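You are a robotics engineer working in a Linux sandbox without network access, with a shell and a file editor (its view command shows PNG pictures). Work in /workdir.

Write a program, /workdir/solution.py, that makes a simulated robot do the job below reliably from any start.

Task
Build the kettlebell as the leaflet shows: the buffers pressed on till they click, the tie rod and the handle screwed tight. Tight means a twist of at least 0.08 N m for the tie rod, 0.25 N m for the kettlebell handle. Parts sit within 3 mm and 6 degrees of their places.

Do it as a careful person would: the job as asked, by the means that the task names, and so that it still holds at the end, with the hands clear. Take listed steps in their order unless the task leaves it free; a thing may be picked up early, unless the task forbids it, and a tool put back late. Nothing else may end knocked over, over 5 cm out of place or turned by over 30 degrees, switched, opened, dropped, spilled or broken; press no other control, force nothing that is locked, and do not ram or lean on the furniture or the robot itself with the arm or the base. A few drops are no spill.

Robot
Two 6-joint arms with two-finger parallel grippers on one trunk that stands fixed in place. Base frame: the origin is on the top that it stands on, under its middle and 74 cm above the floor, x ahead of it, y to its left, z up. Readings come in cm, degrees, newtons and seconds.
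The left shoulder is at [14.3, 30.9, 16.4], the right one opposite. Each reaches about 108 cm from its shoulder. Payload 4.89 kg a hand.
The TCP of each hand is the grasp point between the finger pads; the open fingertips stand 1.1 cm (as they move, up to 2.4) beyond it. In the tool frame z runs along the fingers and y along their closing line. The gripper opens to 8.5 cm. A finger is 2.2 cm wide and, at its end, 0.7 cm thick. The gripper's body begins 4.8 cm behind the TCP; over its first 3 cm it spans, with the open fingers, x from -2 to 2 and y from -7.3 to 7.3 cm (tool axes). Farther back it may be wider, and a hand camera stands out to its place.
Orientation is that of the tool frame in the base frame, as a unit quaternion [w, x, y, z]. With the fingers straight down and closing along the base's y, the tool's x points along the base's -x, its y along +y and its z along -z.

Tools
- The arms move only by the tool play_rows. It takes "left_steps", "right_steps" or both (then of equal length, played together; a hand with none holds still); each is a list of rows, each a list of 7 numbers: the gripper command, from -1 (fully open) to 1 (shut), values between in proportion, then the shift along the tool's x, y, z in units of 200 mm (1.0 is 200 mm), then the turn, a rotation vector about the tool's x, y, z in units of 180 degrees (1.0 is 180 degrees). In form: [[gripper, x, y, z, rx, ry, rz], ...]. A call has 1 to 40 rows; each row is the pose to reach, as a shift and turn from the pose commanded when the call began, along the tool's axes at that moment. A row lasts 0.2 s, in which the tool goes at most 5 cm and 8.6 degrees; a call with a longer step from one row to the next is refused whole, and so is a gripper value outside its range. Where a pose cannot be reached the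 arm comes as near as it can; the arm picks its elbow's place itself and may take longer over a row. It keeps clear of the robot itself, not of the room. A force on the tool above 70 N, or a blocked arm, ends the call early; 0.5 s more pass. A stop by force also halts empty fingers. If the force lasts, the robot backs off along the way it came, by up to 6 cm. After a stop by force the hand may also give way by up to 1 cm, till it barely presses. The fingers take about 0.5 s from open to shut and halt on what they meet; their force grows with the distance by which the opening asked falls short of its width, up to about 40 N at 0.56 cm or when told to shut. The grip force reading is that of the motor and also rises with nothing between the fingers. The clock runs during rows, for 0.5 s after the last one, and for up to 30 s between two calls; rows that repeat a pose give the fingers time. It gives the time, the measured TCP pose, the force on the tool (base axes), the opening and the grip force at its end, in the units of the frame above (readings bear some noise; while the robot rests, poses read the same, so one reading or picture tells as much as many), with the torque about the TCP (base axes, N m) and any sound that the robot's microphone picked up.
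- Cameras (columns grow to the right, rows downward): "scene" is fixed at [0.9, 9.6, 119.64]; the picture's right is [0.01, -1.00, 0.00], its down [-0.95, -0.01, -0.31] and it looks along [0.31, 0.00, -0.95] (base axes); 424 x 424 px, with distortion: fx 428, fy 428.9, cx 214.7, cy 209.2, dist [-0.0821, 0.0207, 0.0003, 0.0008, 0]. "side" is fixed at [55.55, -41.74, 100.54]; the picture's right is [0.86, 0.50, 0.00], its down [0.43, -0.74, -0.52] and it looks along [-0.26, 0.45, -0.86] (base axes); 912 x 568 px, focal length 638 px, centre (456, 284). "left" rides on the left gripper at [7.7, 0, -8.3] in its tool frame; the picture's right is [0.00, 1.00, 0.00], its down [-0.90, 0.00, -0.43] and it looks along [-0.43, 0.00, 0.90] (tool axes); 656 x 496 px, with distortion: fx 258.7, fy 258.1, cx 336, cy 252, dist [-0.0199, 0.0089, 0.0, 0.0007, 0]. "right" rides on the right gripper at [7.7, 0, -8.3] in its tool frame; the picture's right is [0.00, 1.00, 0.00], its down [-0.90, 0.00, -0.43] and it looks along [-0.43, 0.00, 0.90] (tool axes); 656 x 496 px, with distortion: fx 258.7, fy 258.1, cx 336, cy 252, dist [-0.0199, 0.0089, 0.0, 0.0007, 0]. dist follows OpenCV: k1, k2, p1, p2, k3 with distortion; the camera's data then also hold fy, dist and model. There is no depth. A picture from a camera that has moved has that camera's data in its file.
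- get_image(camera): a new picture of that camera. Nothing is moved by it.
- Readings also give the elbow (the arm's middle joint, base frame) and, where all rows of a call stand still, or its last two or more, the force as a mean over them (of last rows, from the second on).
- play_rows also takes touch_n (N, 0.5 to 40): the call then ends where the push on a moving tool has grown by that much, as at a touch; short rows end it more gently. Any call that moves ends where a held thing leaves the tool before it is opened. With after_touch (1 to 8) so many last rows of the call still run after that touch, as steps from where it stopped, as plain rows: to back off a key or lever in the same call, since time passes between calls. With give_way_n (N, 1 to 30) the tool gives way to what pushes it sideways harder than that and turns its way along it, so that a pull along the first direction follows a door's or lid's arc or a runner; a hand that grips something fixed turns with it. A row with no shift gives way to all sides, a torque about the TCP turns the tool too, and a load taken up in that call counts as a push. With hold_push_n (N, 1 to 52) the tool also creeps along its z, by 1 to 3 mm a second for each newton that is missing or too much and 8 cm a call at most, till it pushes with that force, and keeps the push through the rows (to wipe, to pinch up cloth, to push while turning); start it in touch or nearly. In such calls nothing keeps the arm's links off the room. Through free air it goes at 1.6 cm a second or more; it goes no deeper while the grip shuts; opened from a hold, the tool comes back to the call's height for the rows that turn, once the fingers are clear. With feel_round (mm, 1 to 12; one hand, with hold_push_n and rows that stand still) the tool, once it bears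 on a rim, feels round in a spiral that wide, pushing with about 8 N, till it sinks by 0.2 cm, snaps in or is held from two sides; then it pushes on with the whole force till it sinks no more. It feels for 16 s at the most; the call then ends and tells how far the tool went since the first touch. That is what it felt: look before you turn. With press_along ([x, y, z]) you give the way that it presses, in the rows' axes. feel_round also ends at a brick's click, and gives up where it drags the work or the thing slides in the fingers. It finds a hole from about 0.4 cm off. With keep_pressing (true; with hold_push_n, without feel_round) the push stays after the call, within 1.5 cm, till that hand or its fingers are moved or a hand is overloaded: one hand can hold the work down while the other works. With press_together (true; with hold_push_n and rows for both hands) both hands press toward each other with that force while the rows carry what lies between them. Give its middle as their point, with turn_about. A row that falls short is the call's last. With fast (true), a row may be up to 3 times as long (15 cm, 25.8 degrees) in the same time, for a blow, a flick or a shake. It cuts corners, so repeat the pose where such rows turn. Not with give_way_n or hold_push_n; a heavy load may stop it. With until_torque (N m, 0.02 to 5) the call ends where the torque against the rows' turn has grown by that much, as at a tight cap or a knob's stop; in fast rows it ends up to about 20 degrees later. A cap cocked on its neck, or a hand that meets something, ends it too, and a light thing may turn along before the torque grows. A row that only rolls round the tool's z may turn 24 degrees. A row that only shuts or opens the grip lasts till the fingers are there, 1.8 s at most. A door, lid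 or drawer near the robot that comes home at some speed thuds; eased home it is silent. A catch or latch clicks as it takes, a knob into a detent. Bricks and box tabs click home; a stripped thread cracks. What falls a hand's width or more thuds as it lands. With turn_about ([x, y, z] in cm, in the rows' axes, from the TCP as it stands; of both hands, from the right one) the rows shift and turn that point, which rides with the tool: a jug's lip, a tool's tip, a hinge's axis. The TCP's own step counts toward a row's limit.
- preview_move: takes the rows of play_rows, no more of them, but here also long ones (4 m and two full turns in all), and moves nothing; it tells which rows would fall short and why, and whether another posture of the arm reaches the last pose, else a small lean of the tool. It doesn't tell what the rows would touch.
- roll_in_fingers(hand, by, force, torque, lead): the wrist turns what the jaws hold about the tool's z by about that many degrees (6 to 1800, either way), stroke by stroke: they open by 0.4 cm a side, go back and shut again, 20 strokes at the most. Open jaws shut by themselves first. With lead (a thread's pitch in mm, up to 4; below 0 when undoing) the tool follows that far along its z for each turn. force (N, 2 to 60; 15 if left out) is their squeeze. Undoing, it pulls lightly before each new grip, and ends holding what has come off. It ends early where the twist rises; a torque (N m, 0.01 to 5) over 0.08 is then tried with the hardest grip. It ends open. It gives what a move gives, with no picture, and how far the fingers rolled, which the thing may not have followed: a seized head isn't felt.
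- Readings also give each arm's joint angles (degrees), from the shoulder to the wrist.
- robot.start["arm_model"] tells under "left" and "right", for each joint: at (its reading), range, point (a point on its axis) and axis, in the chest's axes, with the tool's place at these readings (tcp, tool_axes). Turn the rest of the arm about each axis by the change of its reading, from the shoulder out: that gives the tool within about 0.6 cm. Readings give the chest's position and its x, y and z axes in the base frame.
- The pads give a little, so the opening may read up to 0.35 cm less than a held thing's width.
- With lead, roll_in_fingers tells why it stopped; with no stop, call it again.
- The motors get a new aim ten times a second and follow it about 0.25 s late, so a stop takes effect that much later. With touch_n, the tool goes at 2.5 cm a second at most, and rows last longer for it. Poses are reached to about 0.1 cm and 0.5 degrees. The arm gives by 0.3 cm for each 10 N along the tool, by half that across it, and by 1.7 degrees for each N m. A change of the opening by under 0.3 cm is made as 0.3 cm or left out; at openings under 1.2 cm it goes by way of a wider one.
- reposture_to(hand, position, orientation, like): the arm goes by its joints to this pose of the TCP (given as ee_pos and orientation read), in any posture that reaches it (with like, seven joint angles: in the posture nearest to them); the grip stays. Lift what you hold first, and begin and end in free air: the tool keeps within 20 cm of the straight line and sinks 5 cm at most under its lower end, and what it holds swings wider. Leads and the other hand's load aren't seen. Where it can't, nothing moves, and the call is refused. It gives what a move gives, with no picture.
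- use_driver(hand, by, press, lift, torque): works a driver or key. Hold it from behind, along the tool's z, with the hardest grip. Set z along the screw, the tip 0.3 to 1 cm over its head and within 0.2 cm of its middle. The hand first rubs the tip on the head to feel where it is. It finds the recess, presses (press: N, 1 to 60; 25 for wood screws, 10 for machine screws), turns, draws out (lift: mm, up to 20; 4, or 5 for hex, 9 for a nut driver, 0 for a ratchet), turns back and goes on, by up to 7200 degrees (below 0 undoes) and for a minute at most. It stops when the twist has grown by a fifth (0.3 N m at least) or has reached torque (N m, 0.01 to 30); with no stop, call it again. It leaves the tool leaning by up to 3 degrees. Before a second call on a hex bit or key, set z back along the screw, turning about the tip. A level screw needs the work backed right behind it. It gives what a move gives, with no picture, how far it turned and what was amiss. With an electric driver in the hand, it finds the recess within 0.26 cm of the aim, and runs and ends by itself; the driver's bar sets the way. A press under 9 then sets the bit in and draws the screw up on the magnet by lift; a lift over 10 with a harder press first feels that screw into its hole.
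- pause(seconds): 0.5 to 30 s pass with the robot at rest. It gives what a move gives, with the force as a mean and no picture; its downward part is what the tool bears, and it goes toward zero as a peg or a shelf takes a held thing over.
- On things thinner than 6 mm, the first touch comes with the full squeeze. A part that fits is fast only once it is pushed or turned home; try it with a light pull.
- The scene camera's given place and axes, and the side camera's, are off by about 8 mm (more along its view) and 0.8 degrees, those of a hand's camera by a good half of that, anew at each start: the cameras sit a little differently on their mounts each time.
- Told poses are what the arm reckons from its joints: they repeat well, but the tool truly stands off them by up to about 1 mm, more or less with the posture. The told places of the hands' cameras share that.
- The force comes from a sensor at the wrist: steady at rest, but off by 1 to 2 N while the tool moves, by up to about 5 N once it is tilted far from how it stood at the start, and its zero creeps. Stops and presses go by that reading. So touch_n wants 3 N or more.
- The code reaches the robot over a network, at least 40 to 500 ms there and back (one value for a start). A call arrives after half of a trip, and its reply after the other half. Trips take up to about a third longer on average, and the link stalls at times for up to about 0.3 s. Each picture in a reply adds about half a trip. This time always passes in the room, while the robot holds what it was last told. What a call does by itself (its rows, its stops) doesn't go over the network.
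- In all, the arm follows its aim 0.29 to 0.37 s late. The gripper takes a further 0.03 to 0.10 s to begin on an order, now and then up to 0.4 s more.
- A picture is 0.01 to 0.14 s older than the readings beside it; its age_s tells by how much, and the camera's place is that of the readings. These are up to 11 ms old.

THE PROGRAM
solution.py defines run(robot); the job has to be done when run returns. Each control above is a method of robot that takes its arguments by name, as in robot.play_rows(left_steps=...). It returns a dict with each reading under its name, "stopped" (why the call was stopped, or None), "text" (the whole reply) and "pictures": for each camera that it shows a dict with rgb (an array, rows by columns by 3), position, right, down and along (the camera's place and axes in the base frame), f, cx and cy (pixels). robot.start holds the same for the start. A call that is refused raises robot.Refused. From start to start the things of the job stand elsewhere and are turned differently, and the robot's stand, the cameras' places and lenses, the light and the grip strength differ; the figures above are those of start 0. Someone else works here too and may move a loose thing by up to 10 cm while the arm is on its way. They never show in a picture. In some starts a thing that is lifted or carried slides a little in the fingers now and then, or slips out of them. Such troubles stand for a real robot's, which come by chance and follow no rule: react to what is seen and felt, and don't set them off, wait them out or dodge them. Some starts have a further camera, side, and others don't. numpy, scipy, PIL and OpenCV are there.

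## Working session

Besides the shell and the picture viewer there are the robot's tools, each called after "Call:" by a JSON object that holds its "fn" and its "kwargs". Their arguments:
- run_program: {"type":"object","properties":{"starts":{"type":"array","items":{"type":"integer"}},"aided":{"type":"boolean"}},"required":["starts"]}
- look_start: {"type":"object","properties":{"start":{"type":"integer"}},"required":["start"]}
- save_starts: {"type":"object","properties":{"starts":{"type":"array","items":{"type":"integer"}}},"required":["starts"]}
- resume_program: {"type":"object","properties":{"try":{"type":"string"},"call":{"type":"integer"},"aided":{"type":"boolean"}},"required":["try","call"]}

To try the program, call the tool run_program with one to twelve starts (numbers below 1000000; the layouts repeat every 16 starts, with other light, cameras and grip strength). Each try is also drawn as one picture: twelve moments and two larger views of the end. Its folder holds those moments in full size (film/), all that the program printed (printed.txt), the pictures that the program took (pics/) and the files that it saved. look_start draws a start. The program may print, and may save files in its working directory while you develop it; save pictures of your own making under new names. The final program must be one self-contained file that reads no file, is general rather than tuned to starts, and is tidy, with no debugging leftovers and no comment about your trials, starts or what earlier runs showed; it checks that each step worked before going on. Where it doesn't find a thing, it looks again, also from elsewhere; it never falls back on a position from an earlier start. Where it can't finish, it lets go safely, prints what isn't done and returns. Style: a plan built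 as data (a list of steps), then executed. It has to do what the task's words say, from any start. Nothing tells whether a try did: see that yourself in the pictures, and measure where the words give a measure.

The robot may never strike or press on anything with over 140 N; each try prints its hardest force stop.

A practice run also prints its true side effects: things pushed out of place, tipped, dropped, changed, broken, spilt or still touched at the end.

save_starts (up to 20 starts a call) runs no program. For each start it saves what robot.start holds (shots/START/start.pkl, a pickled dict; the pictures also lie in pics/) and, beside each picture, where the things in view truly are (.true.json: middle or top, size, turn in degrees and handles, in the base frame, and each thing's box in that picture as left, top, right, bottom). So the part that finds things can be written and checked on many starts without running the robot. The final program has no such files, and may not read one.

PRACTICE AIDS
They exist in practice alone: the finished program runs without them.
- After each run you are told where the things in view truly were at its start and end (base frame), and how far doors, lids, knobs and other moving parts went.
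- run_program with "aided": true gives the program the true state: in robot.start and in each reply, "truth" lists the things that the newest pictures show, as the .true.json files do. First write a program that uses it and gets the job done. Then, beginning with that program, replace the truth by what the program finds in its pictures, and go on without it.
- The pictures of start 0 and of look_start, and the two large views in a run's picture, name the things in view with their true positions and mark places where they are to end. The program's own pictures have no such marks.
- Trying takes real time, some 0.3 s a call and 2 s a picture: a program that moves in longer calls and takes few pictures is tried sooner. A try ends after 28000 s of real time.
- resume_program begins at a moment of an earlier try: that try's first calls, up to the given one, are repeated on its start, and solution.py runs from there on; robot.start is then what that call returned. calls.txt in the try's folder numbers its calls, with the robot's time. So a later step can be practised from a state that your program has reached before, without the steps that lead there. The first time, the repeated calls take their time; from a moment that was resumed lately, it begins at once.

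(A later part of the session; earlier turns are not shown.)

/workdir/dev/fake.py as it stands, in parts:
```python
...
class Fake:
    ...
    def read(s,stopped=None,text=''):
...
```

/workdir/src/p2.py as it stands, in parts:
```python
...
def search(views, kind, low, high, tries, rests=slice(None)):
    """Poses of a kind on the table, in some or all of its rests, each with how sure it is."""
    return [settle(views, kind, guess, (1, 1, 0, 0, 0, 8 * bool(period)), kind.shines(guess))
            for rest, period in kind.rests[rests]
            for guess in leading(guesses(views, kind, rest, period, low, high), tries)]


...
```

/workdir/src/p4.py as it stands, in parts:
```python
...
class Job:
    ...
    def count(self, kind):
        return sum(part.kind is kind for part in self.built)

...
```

View /workdir/runs/047_start104/film.png

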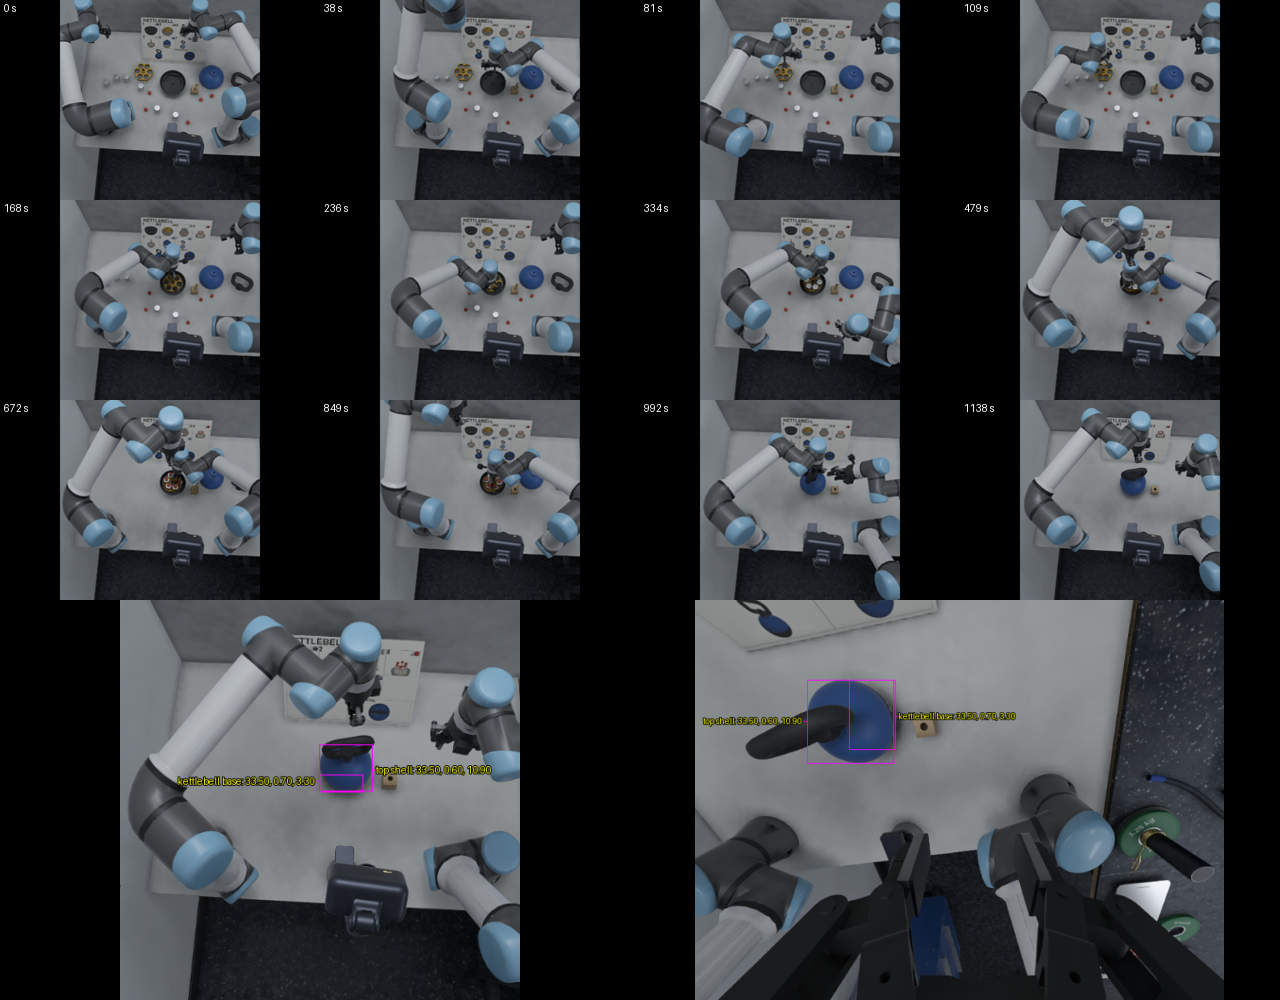

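```bash
cd /workdir && cat runs/0{28,31,32,33,43,44,47}_*/printed.txt | grep -v "^calls" | sort | uniq -c | sort -rn; grep -l "missed the buffer" runs/0{28,31,32,33,43,44,47}_*/printed.txt; grep -l "base is not where" runs/0{28,31,32,33,43,44,47}_*/printed.txt; grep -nE "70 N|force" runs/0{28,31,32,33,43,44,47}_*/log.txt | grep -v "'force'" | cut -c1-260 | head
```

```text
     61 The kettlebell is built.
     33 Trying again: the part slipped out of the fingers
     14 Trying again: the seat of the buffer is out of reach
     13 Trying again: there is no room for the weight
     13 Trying again: there is no place to put the weight down
      8 Trying again: the tie rod is not seen at the fingertips
      8 Trying again: the hand met something
      8 Trying again: the fingers missed the buffer
      5 Trying again: the weight has moved a little
      5 Trying again: the arm fell short
      4 Trying again: the fingers missed the carrier
      3 Trying again: the base was not seen
      2 Trying again: the shell is not where it was
      1 Trying again: the weight is the other way round
      1 Trying again: the weight is out of reach
      1 Trying again: the tie rod does not go into its seat
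      1 Trying again: the fingers missed the shell
      1 Trying again: the fingers met something at the weight
      1 Trying again: the fingers met something at the buffer
      1 Trying again: the buffer is the other way round
      1 Trying again: the buffer has moved a little
      1 Stopped: there is no room for the weight. Not done: put weight 6 into the carrier; press buffer 1 on its weight; press buffer 2 on its weight; press buffer 3 on its weight; press buffer 4 on its weight; press buffer 5 on its weight; press buffer 6 on its weight; stand the tie rod in the carrier; screw the tie rod tight; put on the top shell; start the handle on the thread; screw the handle tight; take the hands clear
      1 Stopped: the seat of the buffer is out of reach. Not done: press buffer 4 on its weight; press buffer 5 on its weight; press buffer 6 on its weight; stand the tie rod in the carrier; screw the tie rod tight; put on the top shell; start the handle on the thread; screw the handle tight; take the hands clear
      1 Stopped: the hand met something. Not done: stand the tie rod in the carrier; screw the tie rod tight; put on the top shell; start the handle on the thread; screw the handle tight; take the hands clear
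runs/028_start44/printed.txt
runs/031_start50/printed.txt
runs/031_start54/printed.txt
runs/032_start64/printed.txt
runs/032_start68/printed.txt
runs/033_start61/printed.txt
runs/043_start79/printed.txt
runs/044_start79/printed.txt
runs/028_start32/log.txt:171:  #93 t182 L 10r {'touch_n': 6} [28.9   9.74  8.11] y71.0 l0.2 w2.48 F[0.  0.7 1.8] T[-0.04 -0.09  0.04] stopped in row 10 (left hand): the force on the tool changed by as muc 
runs/028_start32/log.txt:223:  #115 t223 R 13r {'touch_n': 6} [33.03 10.6  10.1 ] y-79.2 l0.8 w3.4 F[-0.3 -0.1 -4.5] T[0.03 0.01 0.  ] stopped in row 13 (right hand): the force on the tool changed by as mu 
runs/028_start32/log.txt:274:  #136 t260 R 13r {'touch_n': 6} [30.3  13.73 10.11] y-19.2 l0.3 w3.36 F[ 0.5 -0.6 -2.3] T[0.07 0.04 0.01] stopped in row 13 (right hand): the force on the tool changed by as mu 
runs/028_start32/log.txt:325:  #157 t300 L 13r {'touch_n': 6} [26.27 12.8  10.11] y41.2 l0.4 w3.36 F[ 0.4  0.7 -1.4] T[-0.06  0.09  0.02] stopped in row 12 (left hand): the force on the tool changed by as muc 
runs/028_start32/log.txt:375:  #177 t335 L 13r {'touch_n': 6} [24.93  8.95 10.13] y-78.7 l0.3 w3.36 F[ 1.   0.  -2.1] T[0.02 0.17 0.02] stopped in row 12 (left hand): the force on the tool changed by as muc 
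runs/028_start32/log.txt:403:    #194 t374 R 9r {'touch_n': 4} [26.29 33.84  7.9 ] y-30.2 l15.2 w3.4 F[ 0.6 -0.3 -2.4] T[0.01 0.15 0.  ] stopped in row 9 (right hand): the force on the tool changed by as muc 
runs/028_start32/log.txt:450:  #214 t406 R 13r {'touch_n': 6} [27.73  5.87 10.14] y-18.5 l0.3 w3.36 F[ 0.1  0.  -4.2] T[ 0.    0.01 -0.01] stopped in row 12 (right hand): the force on the tool changed by as mu 
runs/028_start32/log.txt:486:    #231 t447 L 9r {'touch_n': 4} [26.04 29.67  7.94] y-90.2 l29.8 w3.4 F[ 1.2 -1.4 -3.3] T[0.08 0.18 0.1 ] stopped in row 9 (left hand): the force on the tool changed by as much 
runs/028_start32/log.txt:533:  #251 t480 L 13r {'touch_n': 6} [31.68  6.7  10.14] y-138.5 l1.4 w3.36 F[ 0.9 -0.3 -2.4] T[0.01 0.15 0.01] stopped in row 12 (left hand): the force on the tool changed by as muc 
runs/028_start32/log.txt:586:  #270 t508 L 7r {'touch_n': 4} [33.05 10.46 12.55] y-78.5 l4.1 w2.4 F[ 1.3 -1.   0.5] T[0.01 0.1  0.03] stopped in row 5 (left hand): the force on the tool changed by as much 
```

View /workdir/runs/047_start96/film.png

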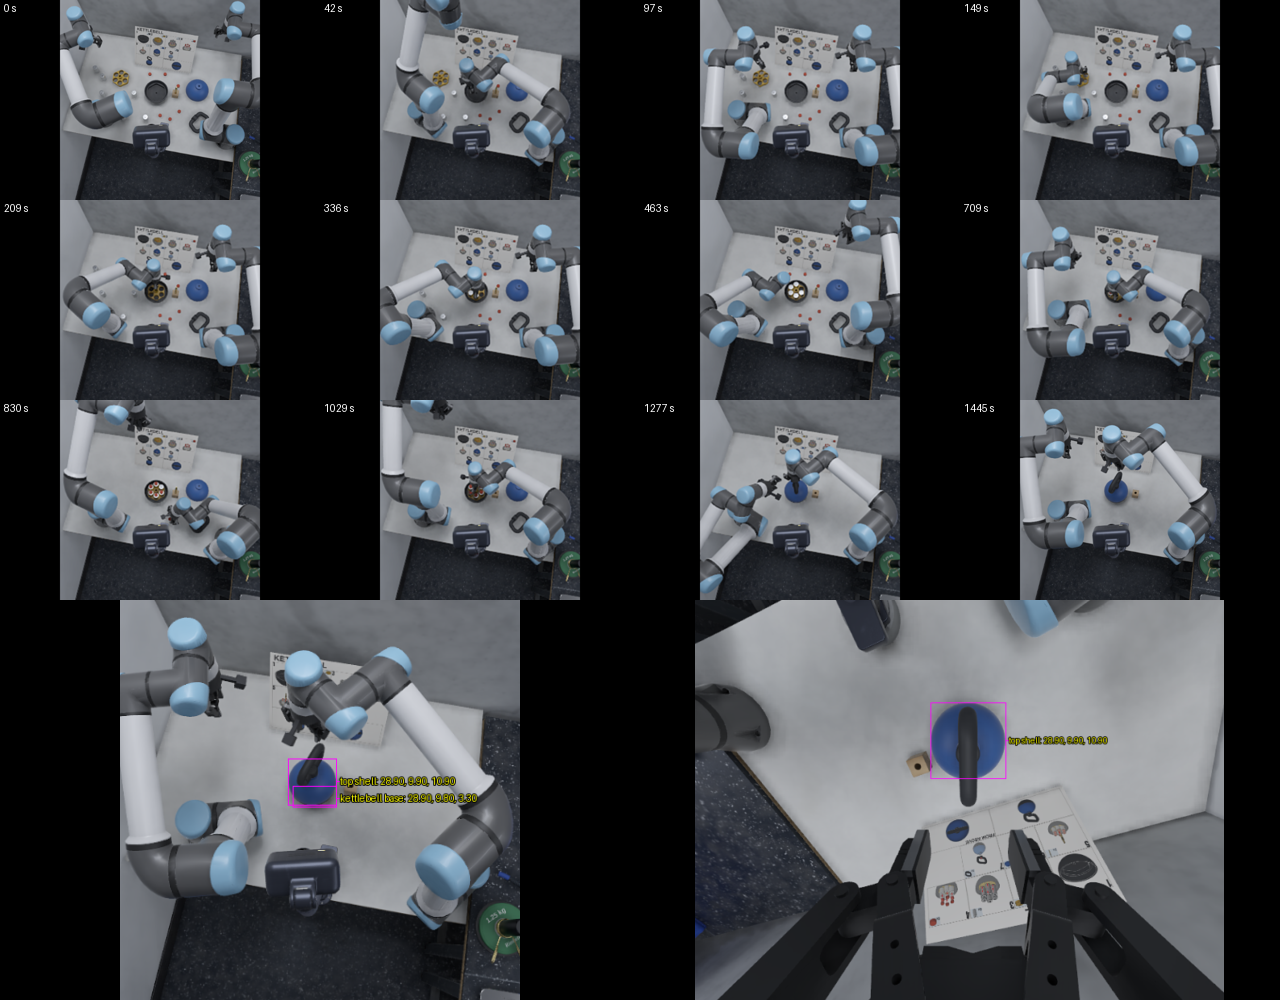

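```bash
cd /workdir && for d in 028_start44 031_start50 031_start54 032_start64 032_start68 033_start61 044_start79; do echo "## $d"; grep -B11 -m1 "! Setback the fingers missed the buffer" runs/$d/log.txt | grep -vE "adjust|LOOK" | cut -c1-170; done; cat runs/0{28,31,32,33,43,44,47}_*/log.txt | grep -oE "stopped in row [0-9]+ \([a-z]+ hand\): .{0,30}" | sed -E 's/row [0-9]+ \([a-z]+ hand\)//; s/[0-9]+/N/g' | sort | uniq -c
```

```text
## 028_start44
      =  buffer<[31.    7.95  0.  ] yaw 0.0 lean 0.0> (0.0s)
    #264 t501 R 2r  [30.98  7.99 13.66] y150.2 l0.2 w4.53 F[ 0.3 -0.4  0.6] T[0.05 0.03 0.  ]  
    #265 t506 R 7r {'touch_n': 5} [30.96  7.94  2.62] y150.2 l0.2 w4.53 F[ 0.3 -0.1  0.3] T[-0.01  0.04  0.01]  
    > inspect right buffer<[31.    7.95  0.  ] yaw 0.0 lean 0.0> rank 0
      settle [0.02 0.03 0.  ] 0.29
    #267 t508 R 2r  [30.96  7.95  2.63] y150.2 l0.3 w0.0 F[0.  0.1 0.6] T[-0.04  0.01  0.01]  
    #268 t510 R 2r  [31.03  7.91  2.62] y150.2 l0.2 w4.47 F[0.  0.  0.6] T[-0.01  0.01  0.02]  
    #269 t512 R 6r  [30.98  7.94 13.69] y150.2 l0.2 w4.53 F[ 0.2 -0.4 -0.3] T[0.03 0.03 0.  ]  
    ! Setback the fingers missed the buffer
## 031_start50
      =  buffer<[22.98  5.79  0.  ] yaw 0.0 lean 0.0> (0.1s)
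    #236 t506 R 2r  [22.97  5.75 13.64] y60.1 l0.0 w4.52 F[ 1.1 -0.5  0.1] T[0.09 0.12 0.01]  
    #237 t511 R 7r {'touch_n': 5} [22.99  5.79  2.71] y60.1 l0.0 w4.52 F[0.5 0.1 0.3] T[ 0.    0.07 -0.01]  
    > inspect right buffer<[22.98  5.79  0.  ] yaw 0.0 lean 0.0> rank 0
      settle [-0.07 -0.04  0.  ] 0.26
    #239 t514 R 2r  [22.99  5.79  2.71] y60.1 l0.0 w0.0 F[ 1.  -0.4  0.5] T[ 0.07  0.15 -0.01]  
    #240 t515 R 2r  [22.99  5.79  2.71] y60.1 l0.0 w4.48 F[ 0.6 -0.1  0.5] T[0.03 0.11 0.  ]  
    #241 t518 R 6r  [22.97  5.79 13.68] y60.1 l0.0 w4.48 F[ 1.1 -0.2 -0.4] T[0.03 0.13 0.  ]  
    ! Setback the fingers missed the buffer
## 031_start54
      =  buffer<[9.11 8.75 0.  ] yaw 0.0 lean 0.0> (0.1s)
    #379 t750 R 2r  [12.13  9.57 13.81] y15.0 l15.1 w4.51 F[ 0.2  0.  -0.2] T[-0.05  0.07  0.02]  
    #380 t755 R 7r {'touch_n': 5} [9.32 8.79 2.84] y15.0 l15.1 w4.51 F[ 0.9  0.1 -0.2] T[-0.05  0.16  0.04]  
    > inspect right buffer<[9.11 8.75 0.  ] yaw 0.0 lean 0.0> rank 15
      settle [-0.08 -0.04  0.  ] 0.19
    #382 t757 R 2r  [9.32 8.79 2.85] y15.0 l15.1 w0.0 F[0.6 0.4 0.2] T[-0.08  0.1   0.05]  
    #383 t759 R 2r  [9.32 8.79 2.84] y15.0 l15.1 w4.51 F[0.5 0.3 0. ] T[-0.06  0.09  0.05]  
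    #384 t761 R 6r  [12.18  9.53 13.84] y15.0 l15.0 w4.51 F[ 0.  -0.2 -0.5] T[-0.02  0.04  0.  ]  
    ! Setback the fingers missed the buffer
## 032_start64
## 032_start68
## 033_start61
      =  buffer<[ 22.82 -14.95   0.  ] yaw 0.0 lean 0.0> (0.1s)
    #304 t547 L 2r  [ 22.81 -15.01  13.58] y-120.0 l0.2 w4.52 F[0.1 0.1 0.1] T[-0.05  0.01  0.01]  
    #305 t552 L 7r {'touch_n': 5} [ 22.81 -14.96   2.69] y-120.0 l0.1 w4.52 F[-0.2 -0.2  0.2] T[ 0.02 -0.04  0.03]  
    > inspect left buffer<[ 22.82 -14.95   0.  ] yaw 0.0 lean 0.0> rank 0
      settle [-0.21 -0.16  0.  ] 0.10
    #307 t554 L 2r  [ 22.81 -14.96   2.68] y-120.0 l0.2 w0.0 F[0.  0.1 0.6] T[-0.03 -0.01  0.03]  
    #308 t556 L 2r  [ 22.81 -14.96   2.68] y-120.0 l0.2 w4.47 F[-0.1 -0.1  0.5] T[ 0.   -0.02  0.03]  
    #309 t558 L 6r  [ 22.78 -14.93  13.68] y-120.0 l0.0 w4.47 F[-0.1  0.  -0.7] T[-0.02 -0.02  0.  ]  
    ! Setback the fingers missed the buffer
## 044_start79
      =  buffer<[38.02 37.96  0.  ] yaw -120.0 lean 0.0> (0.1s)
    #456 t810 L 2r  [38.01 37.97 13.65] y-105.1 l0.0 w4.48 F[ 0.3 -0.6 -1.3] T[0.11 0.04 0.  ]  
    #457 t815 L 7r {'touch_n': 5} [38.04 37.96  2.65] y-105.1 l0.0 w4.48 F[ 0.2  0.2 -0.8] T[-0.03  0.02  0.02]  
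    > inspect left buffer<[38.02 37.96  0.  ] yaw -120.0 lean 0.0> rank 0
      settle [ 0.01 -0.04  0.  ] 0.29
    #459 t817 L 2r  [38.03 37.96  2.65] y-105.1 l0.0 w0.0 F[ 0.2  0.1 -1. ] T[-0.01  0.01  0.02]  
    #460 t819 L 2r  [38.03 37.96  2.64] y-105.1 l0.0 w4.48 F[ 0.3  0.1 -0.9] T[-0.02  0.03  0.01]  
    #461 t821 L 6r  [38.01 37.95 13.69] y-105.2 l0.0 w4.48 F[ 0.1 -0.2 -1.2] T[ 0.03  0.03 -0.03]  
    ! Setback the fingers missed the buffer
     88 stopped in : it sank and bears again, or is
   1242 stopped in : the force on the tool changed 
      2 stopped in : the force on the tool passed i
     22 stopped in : the held thing left the tool; 
     50 stopped in : the torque grew by the amount grep: runs/032_start64/log.txt: No such file or directory
grep: runs/032_start68/log.txt: No such file or directory
cat: 'runs/032_*/log.txt': No such file or directory
```

```bash
cd /workdir && grep -h -B6 -A3 "the force on the tool passed" runs/0{28,31,33,43,44,47}_*/log.txt | cut -c1-200; python3 - <<'E'
import glob,re,numpy as np
rows=[]
for f in sorted(glob.glob('/workdir/runs/0[2-4]*/log.txt')):
    L=open(f).read().split('\n')
    for i,l in enumerate(L):
        if l.strip().startswith('> push_on'):
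            seq=[];on=False
            for m in L[i+1:i+40]:
                if not m.startswith('  '): break
                if 'touch_n' in m: on=True
                if on and 'F[' in m:
                    F=np.array(re.search(r'F\[(.*?)\]',m)[1].split(),float)
                    seq.append((F[2],np.hypot(*F[:2]),'snap' in m))
            if seq: rows.append((max(s[0] for s in seq),f.split('/')[-2],i,[(s[0],round(s[1],1),'C' if s[2] else '') for s in seq]))
rows.sort(reverse=True)
print(len(rows))
for r in rows[:14]: print(r[1],r[2],' '.join(f"{a}/{b}{c}" for a,b,c in r[3]))
print(np.percentile([r[0] for r in rows],[50,90,99,100]))
E
```

```text
    adjust x[ 0.08  0.05 -0.12 -0.34 -0.4   0.  ] sup 0.38 n[112  45]
    =  shell<[ 0.03 -0.07 10.84] yaw 179.8 lean 179.6> (0.1s)
  #502 t1120 R 2r  [29.02  9.93 20.96] y-19.0 l0.1 w4.4 F[-0.1 -1.  -4.2] T[ 0.12  0.03 -0.02]  
  #503 t1124 R 14r {'touch_n': 10} [28.93  9.9  16.8 ] y-19.0 l0.4 w4.4 F[-0.8 -1.5 -2.7] T[ 0.15 -0.02  0.01] stopped in row 14 (right hand): the force on the tool changed by as mu 
  =  height 0.06 (0.1s)
> let_go right [0.  0.  5.9]
  #504 t1124 R 2r  [28.89  9.82 16.78] y-19.0 l0.8 w6.04 F[-0.2 -0.3  0.4] T[ 0.03  0.02 -0.03] stopped in row 1 (right hand): the force on the tool passed its limit  
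#505 t1126 R 4r  [28.9   9.82 23.8 ] y-19.1 l0.5 w6.04 F[ 0.2 -0.9 -0.1] T[ 0.11  0.07 -0.04]  
===== start_handle () call 505
#506 t1129 R 11r  [24.79 -4.2  59.9 ] y-26.6 l0.1 w6.0 F[-0.2 -0.7 -0.6] T[ 0.07  0.02 -0.04]  
--
    adjust x[-0.01  0.   -0.8  -0.01 -0.06  0.  ] sup 0.80 n[117 100]
    adjust x[-0.01  0.   -0.4  -0.01 -0.05  0.  ] sup 0.80 n[117 100]
    adjust x[ 0.17  0.04 -0.13 -0.38 -0.94  0.  ] sup 0.29 n[118  36]
    adjust x[ 0.11 -0.    0.01  0.09 -0.33  0.  ] sup 0.31 n[120  40]
    =  shell<[ 0.06  0.   10.79] yaw 179.8 lean 179.8> (0.1s)
  #477 t913 R 2r  [37.41 -3.2  20.92] y-2.4 l0.1 w4.41 F[-1.3  0.  -5.1] T[-0.01 -0.2   0.03]  
  #478 t916 R 14r {'touch_n': 10} [37.37 -3.28 17.13] y-2.4 l0.3 w4.41 F[-4.7 -0.8  4. ] T[-0.29 -0.11  0.03] stopped in row 13 (right hand): the force on the tool passed its limit 
  #479 t931 R 2r {'hold_push_n': 14, 'feel_round': 4} [37.41 -3.42 16.9 ] y-6.3 l2.2 w4.41 F[-1.1  0.4 -3.1] T[ 0.01 -0.18  0.02] stopped in row 2 (right hand): it sank and bears again, or is held fro
     TEXT right joints allow a turn about the tool's z of: [130.0, -210.0] | the right tool went since the first touch: [0.04, -0.17, -0.21] | head pan, tilt: [-11.1, 68.8] | stops so far: 1, the hard
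  =  height 0.22 (0.2s)
348
044_start86 861 1.3/0.8 19.3/3.5 26.8/5.0 34.4/7.9C 0.4/1.2
027_start36 499 2.5/0.5 17.4/4.0 23.3/5.4 26.7/3.8 34.2/7.6C 0.3/0.2
047_start100 504 1.4/0.2 15.7/3.0 22.2/3.1 28.1/5.0 33.8/7.2C -0.5/0.3
028_start47 579 0.8/0.3 15.8/3.4 22.8/4.8 28.3/6.0 33.7/7.6C -1.0/0.2
031_start52 545 1.7/0.9 16.4/1.6 22.6/2.7 28.9/3.8 33.4/4.8C 0.1/1.1
044_start87 761 1.3/0.5 19.6/4.7 27.1/5.0 33.3/7.3C 0.2/0.3
044_start90 954 2.0/0.8 19.3/4.1 27.4/5.4 33.1/6.3C 0.0/0.8
047_start96 619 0.8/0.6 19.0/4.2 26.1/4.7 33.0/7.4C -0.3/1.3
031_start58 1037 1.1/0.5 18.8/4.8 26.6/5.8 32.6/7.2C -0.4/0.6
031_start55 732 1.2/0.4 19.3/5.2 26.6/4.8 32.6/8.6C -0.5/0.4
031_start48 620 0.8/0.8 19.0/5.1 27.1/6.6 32.3/7.1C -0.6/0.9
028_start42 853 1.2/0.1 18.4/2.4 26.0/4.1 32.3/5.6C -0.2/0.3
033_start61 755 1.5/0.2 18.6/4.1 26.6/6.0 32.1/7.5C -0.5/0.6
028_start42 788 2.7/0.8 19.2/1.3 26.9/3.2 32.1/5.3C 0.4/0.4
[23.3   30.23  33.559 34.4  ]
```

```bash
cd /workdir && sed -n '/===== screw_rod/,$p' runs/047_start104/log.txt | grep -vE "adjust|settle|LOOK" | cut -c1-175 | sed -E 's/stopped in row/stop/; s/ +/ /g'
```

```text
===== screw_rod () call 405
#406 t723 R 2r [33.81 0.76 22.5 ] y22.0 l0.2 w2.52 F[-0.5 -0.3 0. ] T[ 0.01 -0.06 -0.01] 
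#408 t724 R 2r [33.81 0.77 22.49] y22.0 l0.2 w3.99 F[-0.5 -0.2 0.2] T[ 0. -0.07 0. ] 
#409 t728 R 5r {'touch_n': 5} [33.79 0.74 15.51] y22.0 l0.2 w3.99 F[-1.6 0.5 0.8] T[-0.06 -0.22 0.02] 
#410 t790 R 0r {'hand': 'right', 'by': 1080, 'force': 15, 'torque': 0.14, 'lead': 1.5} [33.78 0.74 15. ] y-107.5 l0.6 w2.39 F[-0.6 0.7 1.4] T[-0.11 -0.08 0.02] 
 TEXT fingers rolled: 1030.0 | strokes: 7
#411 t849 R 0r {'hand': 'right', 'by': 1080, 'force': 15, 'torque': 0.14, 'lead': 1.5} [33.8 0.72 14.65] y-107.5 l0.7 w2.39 F[-0.9 0.2 -0.1] T[-0.04 -0.11 0.01] 
 TEXT fingers rolled: 900.0 | strokes: 6
#412 t891 R 0r {'hand': 'right', 'by': 1080, 'force': 15, 'torque': 0.14, 'lead': 1.5} [33.8 0.71 14.45] y133.5 l0.4 w2.39 F[-0.8 -0.5 0.2] T[ 0.08 -0.1 -0.02] the twist a
 TEXT fingers rolled: 227.0 | strokes: 5 | stopped: the twist at the wrist rose to the torque asked for
#413 t892 R 2r [33.8 0.71 14.45] y133.5 l0.4 w3.99 F[-0.8 -0.5 0.1] T[ 0.07 -0.11 -0.02] 
#414 t894 R 4r [33.78 0.72 21.48] y133.5 l0.3 w3.99 F[-0.4 0.5 -0.2] T[-0.05 -0.04 -0.04] 
===== close_shell () call 414
> bring shell [0. 0. 5.9] range(0, 360, 30)
 #415 t897 R 9r [ 40.3 -24.54 21.85] y75.0 l0.4 w3.99 F[-0.6 0.5 0.1] T[-0.08 -0.07 -0.01] 
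 > take right shell<[ 40.22 -24.56 0. ] yaw 0.0 lean 0.0> rank 0 False
 #417 t898 R 2r [ 40.3 -24.54 21.85] y75.0 l0.4 w6.4 F[-0.4 0.5 0. ] T[-0.07 -0.04 -0.01] 
 > refind right shell<[ 40.22 -24.56 0. ] yaw 0.0 lean 0.0> rank 0
 = shell<[ 40.32 -24.46 0. ] yaw 0.0 lean 0.0> (0.1s)
 #419 t900 R 2r [ 40.3 -24.54 21.85] y75.0 l0.4 w6.4 F[-0.7 0.4 0.3] T[-0.06 -0.08 -0.01] 
 #420 t905 R 7r {'touch_n': 5} [ 40.36 -24.46 10.79] y75.0 l0.3 w6.4 F[-0.7 0.2 0.5] T[-0.01 -0.09 0.01] 
 > inspect right shell<[ 40.32 -24.46 0. ] yaw 0.0 lean 0.0> rank 0
 #422 t907 R 2r [ 40.33 -24.46 10.79] y75.0 l0.3 w4.41 F[-2.3 0.7 1.1] T[-0.1 -0.25 -0.01] 
 #423 t909 R 6r [ 40.27 -24.48 21.85] y75.0 l0.3 w4.41 F[-0.3 0. -4.4] T[ 0.01 -0.04 -0.02] 
 #424 t913 R 16r [24.87 2.05 30.49] y172.0 l0.3 w4.41 F[-0.6 -0.4 -4.7] T[ 0.05 -0.1 -0.04] 
 > refind_base v85
 = <[33.73 0.58 0. ] yaw 22.2 lean 0.0> (0.0s)
 > measure_grip right [v85]
 = shell<[ 0.09 -0.05 10.73] yaw -105.0 lean 179.7> (0.1s)
 #427 t914 R 3r [33.72 0.5 30.41] y171.9 l0.3 w4.41 F[-1. 0.4 -4.5] T[-0.06 -0.13 -0.01] 
 = [right, <[33.73 0.58 5.9 ] yaw 97.1 lean 0.0>] (0.4s)
#428 t919 R 6r {'touch_n': 8} [33.64 0.54 20.83] y172.3 l0.4 w4.41 F[-0.4 1.2 -4.5] T[-0.18 -0.06 -0.01] 
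> measure_grip right [v86]
 = shell<[ 0.1 -0.05 10.75] yaw -105.0 lean 179.5> (0.1s)
#430 t921 R 3r [33.62 0.54 20.24] y172.3 l0.4 w4.41 F[-0.4 -0.1 -4.8] T[ 0.01 -0.05 0.01] 
#431 t924 R 14r {'touch_n': 10} [33.76 0.61 17.93] y172.3 l0.4 w4.41 F[ 0.6 4.2 -2.4] T[ 0. -0.1 -0.01] 
#432 t925 R 2r [33.77 0.6 17.93] y172.3 l0.4 w4.41 F[ 0.4 3.9 -2.3] T[ 0.02 -0.13 -0.01] 
#433 t927 R 6r {'touch_n': 4} [33.7 0.61 17.5 ] y172.3 l0.4 w4.41 F[ 0.3 2. -5.5] T[-0.12 -0.07 -0.02] stop 5 (right hand): the force on the tool changed by as m
#434 t928 R 2r [33.79 0.6 17.86] y172.3 l0.8 w4.41 F[-0.1 3.7 -6.7] T[ 0.04 -0.23 -0.01] 
#435 t929 R 6r {'touch_n': 4} [33.79 0.61 17.83] y172.3 l0.7 w4.41 F[-0.4 1.3 -4.6] T[ 0.01 -0.18 0. ] stop 4 (right hand): the force on the tool changed by as m
#436 t930 R 2r [33.77 0.61 17.83] y172.3 l0.4 w4.41 F[ 2.8 4. -3.7] T[-0.02 -0.15 0. ] 
#437 t932 R 6r {'touch_n': 4} [33.7 0.6 17.27] y172.3 l0.4 w4.41 F[-0.1 1.6 -4.9] T[-0.04 -0.07 -0.01] stop 6 (right hand): the force on the tool changed by as m
#438 t934 R 3r [33.74 0.6 17.84] y172.3 l1.3 w4.41 F[-0.3 1. -5.4] T[-0.09 -0.06 0. ] 
#439 t935 R 6r {'touch_n': 4} [33.75 0.6 17.14] y172.3 l1.3 w4.41 F[-0.8 0.9 -2.9] T[-0.16 -0.06 -0.01] stop 6 (right hand): the force on the tool changed by as m
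#440 t937 R 3r [33.73 0.64 17.83] y172.3 l0.5 w4.41 F[-1.1 0.4 -5.6] T[-0.02 -0.19 0. ] 
#441 t938 R 6r {'touch_n': 4} [33.72 0.63 16.97] y172.3 l0.5 w4.41 F[-0.7 0.4 -3.7] T[-0.04 -0.13 0.01] 
> let_go right [0. 0. 5.9]
 #442 t940 R 2r [33.71 0.63 16.96] y172.3 l0.5 w6.05 F[-1.8 0.2 0.8] T[-0.02 -0.26 0. ] 
#443 t941 R 3r [33.71 0.62 21.98] y172.3 l0.5 w6.05 F[-0.9 0.9 -0.5] T[-0.14 -0.11 -0.02] 
===== start_handle () call 444
#445 t945 R 16r [ 35.51 -42.84 13.95] y60.8 l6.6 w6.05 F[-1.2 -0.2 0.9] T[ 0.02 -0.16 -0.01] 
> take right handle<[ 32.97 -41.62 2.4 ] yaw 60.6 lean 96.4> rank 165 False
 #447 t947 R 2r [ 35.51 -42.84 13.95] y60.8 l6.6 w5.25 F[-1.1 0. 0.5] T[ 0.01 -0.13 -0.01] 
 > refind right handle<[ 32.97 -41.62 2.4 ] yaw 60.6 lean 96.4> rank 165
 = handle<[ 33.19 -41.63 2.4 ] yaw 60.0 lean 96.4> (0.1s)
 #449 t948 R 2r [ 35.63 -42.96 14.15] y60.0 l6.3 w5.25 F[-0.1 0.1 -0.1] T[ 0.01 -0.01 -0.01] 
 #450 t953 R 7r {'touch_n': 5} [ 34.57 -42.4 3.17] y60.0 l6.3 w5.25 F[-0.6 -0.4 0.7] T[ 0.06 -0.09 0. ] 
 > inspect right handle<[ 33.19 -41.63 2.4 ] yaw 60.0 lean 96.4> rank 165
 #452 t955 R 2r [ 34.6 -42.37 3.18] y60.1 l6.4 w3.09 F[-1.3 -0.2 0.8] T[ 0.12 -0.24 0.01] 
 #453 t957 R 6r [ 35.61 -43. 14.17] y60.0 l6.7 w3.09 F[-1.1 -0.6 -5.6] T[ 0.22 0.07 -0.04] 
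> hand_over right
 #454 t959 L 2r [41.17 18.77 59.81] y-46.5 l0.1 w5.04 F[0.3 0.3 0.1] T[-0.03 0.08 -0.01] 
 #455 t963 R 15r [38.2 -5.63 25.75] y150.6 l44.8 w3.09 F[ 1. 0.9 -5.8] T[-0.25 0.22 0.02] 
 #456 t965 L 8r [45.29 6.57 38.5 ] y-29.8 l45.0 w5.04 F[-2.8 1.2 -2.3] T[-0.28 -0.07 0.28] 
 > measure_grip right [v90, v91]
 = handle<[0.04 1.42 0.94] yaw 180.0 lean 90.0> (0.2s)
 #460 t967 L 2r [45.17 6.83 38.41] y-29.3 l45.5 w5.04 F[-1.9 0.6 -1.8] T[-0.18 -0.01 0.18] 
 #461 t972 L 6r {'touch_n': 5} [41.69 0.63 31.42] y-29.3 l45.5 w5.04 F[-1.8 1.1 -2.3] T[-0.29 0.03 0.19] 
 #462 t973 L 2r [41.71 0.66 31.47] y-29.4 l45.5 w2.56 F[-2. 1.2 -0.4] T[-0.12 -0.15 0.12] 
 #463 t974 R 2r [38.2 -5.61 25.7 ] y150.6 l45.0 w4.96 F[ 0.8 2.2 -0.4] T[-0.21 0.11 -0.07] 
 #464 t976 R 5r [ 34.69 -11.73 32.72] y150.6 l45.0 w4.96 F[ 1.4 1.4 -0.4] T[-0.12 0.18 0.02] 
 = left (0.6s)
#465 t978 R 8r [ 30.2 -28.57 33.81] y135.7 l0.3 w4.96 F[-0.6 1.2 -0.1] T[-0.16 -0.08 -0.02] 
#466 t982 L 7r [33.77 0.49 30.34] y-33.1 l0.1 w2.56 F[0.2 0.1 0.3] T[-0.02 0.07 -0.02] 
> refind_base v92
 = <[33.7 0.71 0. ] yaw 22.2 lean 0.0> (0.0s)
#469 t983 L 2r [33.65 0.7 30.24] y-33.1 l0.1 w2.56 F[-0.1 0.2 0.3] T[-0.01 0. 0. ] 
> watch right [33.7 0.71 21. ] 56.92
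 #470 t986 R 13r [21.89 -6.65 31.08] y-148.1 l40.0 w4.96 F[0.4 3.1 0.2] T[-0.37 0.07 -0.24] 
 #472 t989 R 9r [28.05 -9.33 33.83] y171.8 l40.1 w4.96 F[ 1.1 -0.1 -1. ] T[0.1 0.16 0.07] 
 = [v93, v94] (0.1s)
> measure_grip left [v93, v94] [-0.02 -0.07 -0.06]
 = handle<[ 0.01 0.04 10.61] yaw 0.2 lean 179.6> (0.2s)
#474 t990 L 2r [33.67 0.6 28.37] y-33.1 l0.6 w2.56 F[ 0.2 -0.8 0.5] T[0.1 0.05 0.01] 
#475 t992 L 10r {'touch_n': 5} [33.86 0.64 27. ] y-33.1 l0.4 w2.56 F[2.7 1.9 0.4] T[-0.03 0.04 -0.01] stop 8 (left hand): the force on the tool changed by as much
#476 t999 L 30r {'hold_push_n': 5} [33.64 0.81 26.93] y152.1 l0.6 w2.56 F[-1.3 2.4 6.8] T[0.14 0.1 0.06] 
> let_go left [ 0. 0. 15.75] -50.07
 #477 t1002 L 2r [33.65 0.8 26.76] y152.1 l0.6 w5.0 F[0. 0.2 0.6] T[-0.02 0.05 0.03] 
#478 t1003 L 4r [33.7 0.82 33.57] y152.1 l0.6 w5.0 F[-0.2 0.3 0. ] T[-0.05 0. -0.02] 
===== tighten_handle () call 478
#479 t1006 R 7r [ 25.9 -22.78 33.83] y171.4 l0.3 w4.96 F[0.2 0.4 0.4] T[-0.05 0.03 0. ] 
#480 t1009 L 12r [33.7 0.77 33.4 ] y-114.0 l0.5 w5.0 F[ 0. -0.3 0.2] T[ 0.03 0.02 -0.01] 
#481 t1012 L 12r [33.71 0.68 33.53] y-28.0 l0.1 w5.0 F[-0.5 0.1 0.3] T[-0.03 -0.03 -0.03] 
#483 t1016 L 5r {'touch_n': 8} [33.72 0.73 26.57] y-28.0 l0.1 w5.0 F[-0.2 0. 0.6] T[0. 0.01 0. ] 
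#484 t1017 L 2r [33.73 0.75 26.59] y-28.0 l0.1 w2.56 F[0.2 1.2 1.2] T[ 0.02 -0.02 -0.01] 
#485 t1024 L 30r {'until_torque': 0.25} [33.74 0.76 26.52] y157.3 l0.3 w2.56 F[ 3.8 -0.2 0.1] T[ 0.06 -0.22 0.03] 
#486 t1025 L 2r [33.65 0.74 26.52] y157.2 l0.4 w5.0 F[-0.2 -0.2 0.5] T[ 0.04 0. -0.03] 
#487 t1027 L 4r [33.67 0.76 33.48] y157.2 l0.3 w5.0 F[ 0.3 -0.2 0.5] T[ 0.03 0.07 -0.02] 
#488 t1030 L 12r [33.72 0.76 33.49] y-107.0 l0.3 w5.0 F[-0.5 0.1 0.4] T[-0.02 -0.05 -0.01] 
#489 t1033 L 12r [33.73 0.77 33.62] y-22.8 l0.1 w5.0 F[-0.2 0.3 0.4] T[-0.04 0. -0.02] 
#491 t1037 L 5r {'touch_n': 8} [33.74 0.73 26.58] y-23.0 l0.1 w5.0 F[ 0. -0.6 0.4] T[ 0.11 0.02 -0.03] 
#492 t1038 L 2r [33.75 0.75 26.61] y-23.0 l0.1 w2.56 F[-0.2 0.1 0.2] T[ 0.06 -0.02 -0.01] 
#493 t1045 L 30r {'until_torque': 0.25} [33.74 0.74 26.53] y161.9 l0.3 w2.56 F[4.1 1.2 0.4] T[-0.07 -0.18 0.02] 
#494 t1046 L 2r [33.72 0.72 26.53] y161.9 l0.3 w5.0 F[-0.2 0.3 0. ] T[-0.02 0.01 -0.02] 
#495 t1048 L 4r [33.7 0.75 33.54] y161.9 l0.3 w5.0 F[ 0. -0.3 -0.9] T[ 0.07 0.01 -0.01] 
#496 t1051 L 12r [33.71 0.74 33.54] y-104.0 l0.3 w5.0 F[-0.1 0. 0.2] T[0.01 0.03 0. ] 
#497 t1054 L 12r [33.71 0.71 33.58] y-18.2 l0.1 w5.0 F[-0.4 0.4 -0.1] T[-0.05 -0.02 -0.02] 
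#499 t1058 L 5r {'touch_n': 8} [33.72 0.7 26.62] y-18.3 l0.1 w5.0 F[-0.5 0.1 0.5] T[-0.02 -0.06 0.01] 
#500 t1059 L 2r [33.72 0.73 26.64] y-17.9 l0.1 w2.56 F[0.8 0.7 0.6] T[ 0.06 0.07 -0.02] 
#501 t1066 L 30r {'until_torque': 0.25} [33.74 0.73 26.57] y167.1 l0.2 w2.56 F[3.7 0.7 0.1] T[-0.02 0.09 0.06] 
#502 t1067 L 2r [33.64 0.72 26.54] y167.1 l0.2 w5.0 F[0.2 0.4 0.5] T[-0.04 0.04 0.01] 
#503 t1069 L 4r [33.69 0.65 33.57] y167.1 l0.2 w5.0 F[ 0.1 0.1 -0.2] T[ 0. 0.03 -0.01] 
#504 t1072 L 12r [33.7 0.65 33.62] y-101.4 l0.1 w5.0 F[-0.2 0. -0.4] T[ 0. -0.01 -0.02] 
#505 t1075 L 13r [33.69 0.64 33.58] y-12.7 l0.0 w5.0 F[ 0.1 -0.4 -0.3] T[0.08 0.03 0. ] 
#507 t1079 L 5r {'touch_n': 8} [33.71 0.69 26.61] y-12.7 l0.0 w5.0 F[-0.3 0. 1. ] T[ 0. -0.03 0.01] 
#508 t1080 L 2r [33.71 0.73 26.64] y-12.7 l0.1 w2.56 F[1.1 3. 1.6] T[-0.05 0.11 0.02] 
#509 t1087 L 30r {'until_torque': 0.25} [33.79 0.73 26.55] y172.0 l0.3 w2.56 F[4. 0.5 0.1] T[-0.19 0.02 0.04] 
#510 t1089 L 2r [33.8 0.73 26.54] y171.9 l0.3 w5.0 F[-0.1 -0.2 0.3] T[ 0.04 0. -0.01] 
#511 t1090 L 4r [33.68 0.74 33.57] y171.9 l0.3 w5.0 F[0.2 0.3 0.2] T[-0.03 0.05 -0.01] 
#512 t1094 L 12r [33.68 0.75 33.59] y-91.9 l0.1 w5.0 F[ 0.4 -0.3 0.3] T[ 0.05 0.08 -0.01] 
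#513 t1097 L 12r [33.69 0.74 33.62] y-8.3 l0.1 w5.0 F[ 0. -0.3 0.3] T[0.04 0.03 0. ] 
#515 t1101 L 5r {'touch_n': 8} [33.68 0.74 26.64] y-8.3 l0.1 w5.0 F[-0.1 -0.1 0.3] T[0.03 0. 0.02] 
#516 t1102 L 2r [33.69 0.77 26.66] y-8.3 l0.1 w2.56 F[-0.1 0.9 0.3] T[-0.06 0.02 0. ] 
#517 t1109 L 30r {'until_torque': 0.25} [33.78 0.72 26.59] y176.8 l0.3 w2.56 F[3.2 1.6 0.1] T[-0.3 0. 0.04] 
#518 t1110 L 2r [33.7 0.71 26.6 ] y176.8 l0.4 w5.0 F[-0.6 -0.1 0.1] T[ 0.02 -0.06 0. ] 
#519 t1112 L 4r [33.68 0.71 33.55] y176.8 l0.3 w5.0 F[-0.2 0. 0. ] T[ 0.01 -0.02 -0.01] 
#520 t1115 L 12r [33.68 0.72 33.57] y-87.2 l0.2 w5.0 F[ 0. -0.3 0.5] T[ 0.03 0. -0.02] 
#521 t1118 L 12r [33.68 0.71 33.59] y-3.1 l0.2 w5.0 F[ 0.6 -0.4 -0.5] T[ 0.06 0.11 -0.02] 
#523 t1122 L 5r {'touch_n': 8} [33.71 0.71 26.61] y-3.2 l0.2 w5.0 F[ 0.3 -0.2 0.9] T[0.04 0.05 0. ] 
#524 t1123 L 2r [33.71 0.75 26.63] y-3.2 l0.3 w2.56 F[0.2 1. 0.2] T[-0.03 0.01 0.01] 
#525 t1126 L 30r {'until_torque': 0.25} [33.72 0.79 26.62] y-63.1 l0.2 w2.56 F[0. 0.5 0.3] T[ 0.07 0.01 -0.29] stop 11 (left hand): the torque grew by the amount 
#526 t1128 L 2r [33.72 0.79 26.62] y-65.1 l0.3 w2.56 F[-0.6 0. 0. ] T[-0.02 -0.05 0.3 ] 
#527 t1129 L 2r [33.72 0.78 26.61] y-67.8 l0.2 w2.56 F[-0.4 -1.3 0.3] T[ 0.12 -0.05 0.29] 
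#528 t1130 L 2r [33.5 0.75 26.59] y-71.4 l0.6 w2.56 F[-8.7 -1.7 0.1] T[ 0.06 -0.27 0.1 ] 
#529 t1131 L 2r [33.51 0.75 26.58] y-74.2 l0.4 w2.56 F[-6.8 -4.4 0.5] T[ 0.17 -0.07 0.39] 
#530 t1132 L 2r [33.51 0.74 26.58] y-76.9 l0.4 w2.56 F[-6.4 -0.3 1. ] T[0.02 0.05 0.45] 
#531 t1134 L 2r [33.5 0.74 26.58] y-76.9 l0.4 w5.0 F[ 0.8 -0.3 0.1] T[0.03 0.12 0. ] 
#532 t1135 L 4r [33.72 0.79 33.6 ] y-77.5 l0.4 w5.0 F[0.2 0.1 0. ] T[-0.03 0.06 -0.01] 
===== withdraw () call 532
#533 t1137 L 4r [33.75 0.87 45.56] y-77.5 l0.4 w5.0 F[ 0.2 0. -0.7] T[-0.01 0.04 0. ] 
#534 t1138 R 4r [ 25.81 -22.78 45.86] y171.3 l0.5 w4.96 F[-1.3 0.3 -0.8] T[-0.03 -0.18 0. ] 
```

```bash
cd /workdir && cat > dev/tight.py <<'E'
import glob,re,sys,numpy as np
def parse(l):
    P=np.array(re.search(r'\[([-\d. ]+)\] y',l)[1].split(),float)
    return P,float(re.search(r'\] y(\S+)',l)[1]),np.array(re.search(r'F\[(.*?)\]',l)[1].split(),float),np.array(re.search(r'T\[(.*?)\]',l)[1].split(),float)
for run in sys.argv[1:]:
  for f in sorted(glob.glob(f'/workdir/runs/{run}*/log.txt')):
    t=open(f).read()
    if '===== tighten_handle' not in t: continue
    L=[l for l in t[t.index('===== tighten_handle'):].split('===== withdraw')[0].split('\n') if 'F[' in l]
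    tot=0;out=[];st=False
    for i,l in enumerate(L):
        if 'until_torque' in l or (st and ' w2.' in l):
            a,b=parse(L[i-1]),parse(l);d=(a[1]-b[1]+90)%360-90;tot+=d
            if 'stopped' in l or (st and 'until' not in l):
                st=True;out.append(f"{'|%d:'%tot if 'until' in l else ''}{b[3][2]:.2f}"+(f"(F{np.hypot(*b[2][:2]):.0f})" if np.hypot(*b[2][:2])>5 else ''))
        else: st=False
    sh=t[t.index('===== close_shell'):t.index('===== start_handle')]
    print(f.split('/')[-2][:3],f.split('/')[-2][9:],round(tot),' '.join(out),' shell touches',sh.count('the force on the tool changed'))
E
python3 dev/tight.py 028 031 033 043 044 047
```

```text
028 32 944 |933:-0.32 0.31 0.32 0.38 0.40  shell touches 1
028 40 942 |931:-0.32 0.40 0.42 0.44 0.49  shell touches 1
028 41 945 |934:-0.30 0.37 0.39 0.43 0.47  shell touches 1
028 42 944 |929:-0.26 0.28 0.31 0.27 0.35 0.42  shell touches 1
028 43 946 |929:-0.23 0.26 0.33 0.36 0.39 0.42 0.47  shell touches 1
028 44 948 |934:-0.22 0.35 0.37 0.21 0.29 0.46  shell touches 1
028 45 948 |933:-0.29 0.38 0.40 0.44 0.44 0.49  shell touches 1
028 46 944 |933:-0.26 0.35 0.33 0.39 0.45  shell touches 0
028 47 939 |928:-0.26 0.36 0.16 0.44 0.46  shell touches 1
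031 48 943 |929:-0.27 0.34 0.38 0.41 0.43 0.48  shell touches 1
031 49 941 |933:-0.37 0.35 0.38 0.44  shell touches 1
031 50 942 |931:-0.30 0.35 0.36 0.40 0.46  shell touches 1
031 51 940 |929:-0.28 0.37 0.37 0.38 0.47  shell touches 1
031 52 933 |930:-0.25 0.47  shell touches 1
031 53 946 |933:-0.32 0.36 0.38 0.41 -0.25 0.63  shell touches 1
031 54 948 |931:-0.25 0.33 0.35 0.40 0.44 0.42 0.53  shell touches 1
031 55 944 |930:-0.08 0.36 0.26 0.35 0.42(F6) 0.46(F6)  shell touches 1
031 56 944 |933:-0.25 0.37 0.41 0.42 0.47  shell touches 1
031 57 942 |928:-0.32 0.28 0.32 0.38 0.25 0.46  shell touches 1
031 58 939 |928:-0.24 0.38 0.42 0.43 0.46  shell touches 1
031 59 943 |935:-0.29 0.36 0.41 0.46  shell touches 1
033 61 943 |932:-0.30 0.34 0.37 0.41 0.44  shell touches 1
033 62 1119 |1108:-0.24 0.38 0.40 0.42 0.48  shell touches 1
033 64 941 |930:-0.29 0.32 0.30 0.38 0.43  shell touches 1
033 69 943 |929:-0.26 0.32 0.37 0.35 0.43 0.46  shell touches 1
043 72 940 |933:-0.32 0.38 0.42 0.46  shell touches 6
043 73 947 |935:-0.32 0.26 0.41 0.42 0.48  shell touches 0
043 74 941 |926:-0.23 0.35 0.37 0.41 0.44 0.47  shell touches 0
043 75 940 |929:-0.31 0.34 0.32 0.32 0.43  shell touches 0
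043 76 944 |933:-0.25 0.31 0.34 0.42(F6) 0.46(F6)  shell touches 0
043 77 941 |928:-0.26 0.33 0.36 0.40 0.43 0.46  shell touches 0
043 78 948 |934:-0.27 0.18 0.34 0.41(F5) 0.44 0.45  shell touches 0
043 80 951 |937:-0.25 0.35 0.38 0.40 0.42 0.48  shell touches 0
043 81 942 |931:-0.29 0.37 0.40 0.41 0.49  shell touches 0
043 82 940 |929:-0.26 0.36 0.41 0.43 0.46  shell touches 0
043 83 947 |930:-0.26 0.28 0.34 0.33 0.39 0.43 0.47  shell touches 0
044 79 943 |932:-0.23 0.35 0.36 0.42 0.45  shell touches 0
044 84 941 |927:-0.26 0.35 0.38 0.39 0.40 0.49  shell touches 0
044 86 943 |932:0.09(F14) 0.31(F15) 0.38(F14) 0.44(F14) 0.49(F13)  shell touches 0
044 87 943 |932:-0.22 0.37 0.39 0.41 0.46  shell touches 0
044 88 935 |927:-0.23 0.31 0.34 0.39  shell touches 0
044 89 940 |933:-0.32 0.42 0.45 0.49  shell touches 0
044 90 939 |928:-0.25 0.38 0.41 0.44 0.48  shell touches 0
044 91 942 |928:-0.25 0.28 0.31 0.35 0.38 0.44  shell touches 0
044 92 953 |936:-0.25 0.31 0.32 0.37 0.42 0.44 0.47  shell touches 0
044 93 939 |934:-0.25 0.35 0.42  shell touches 0
044 94 946 |935:-0.25 0.28 0.37 0.44 0.47  shell touches 0
047 100 941 |933:-0.29 0.39 0.38 0.46  shell touches 0
047 104 949 |934:-0.29 0.30 0.29 0.10(F9) 0.39(F8) 0.45(F6)  shell touches 4
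047 96 939 |925:-0.24 0.33 0.35 0.39 0.42 0.46  shell touches 3
```

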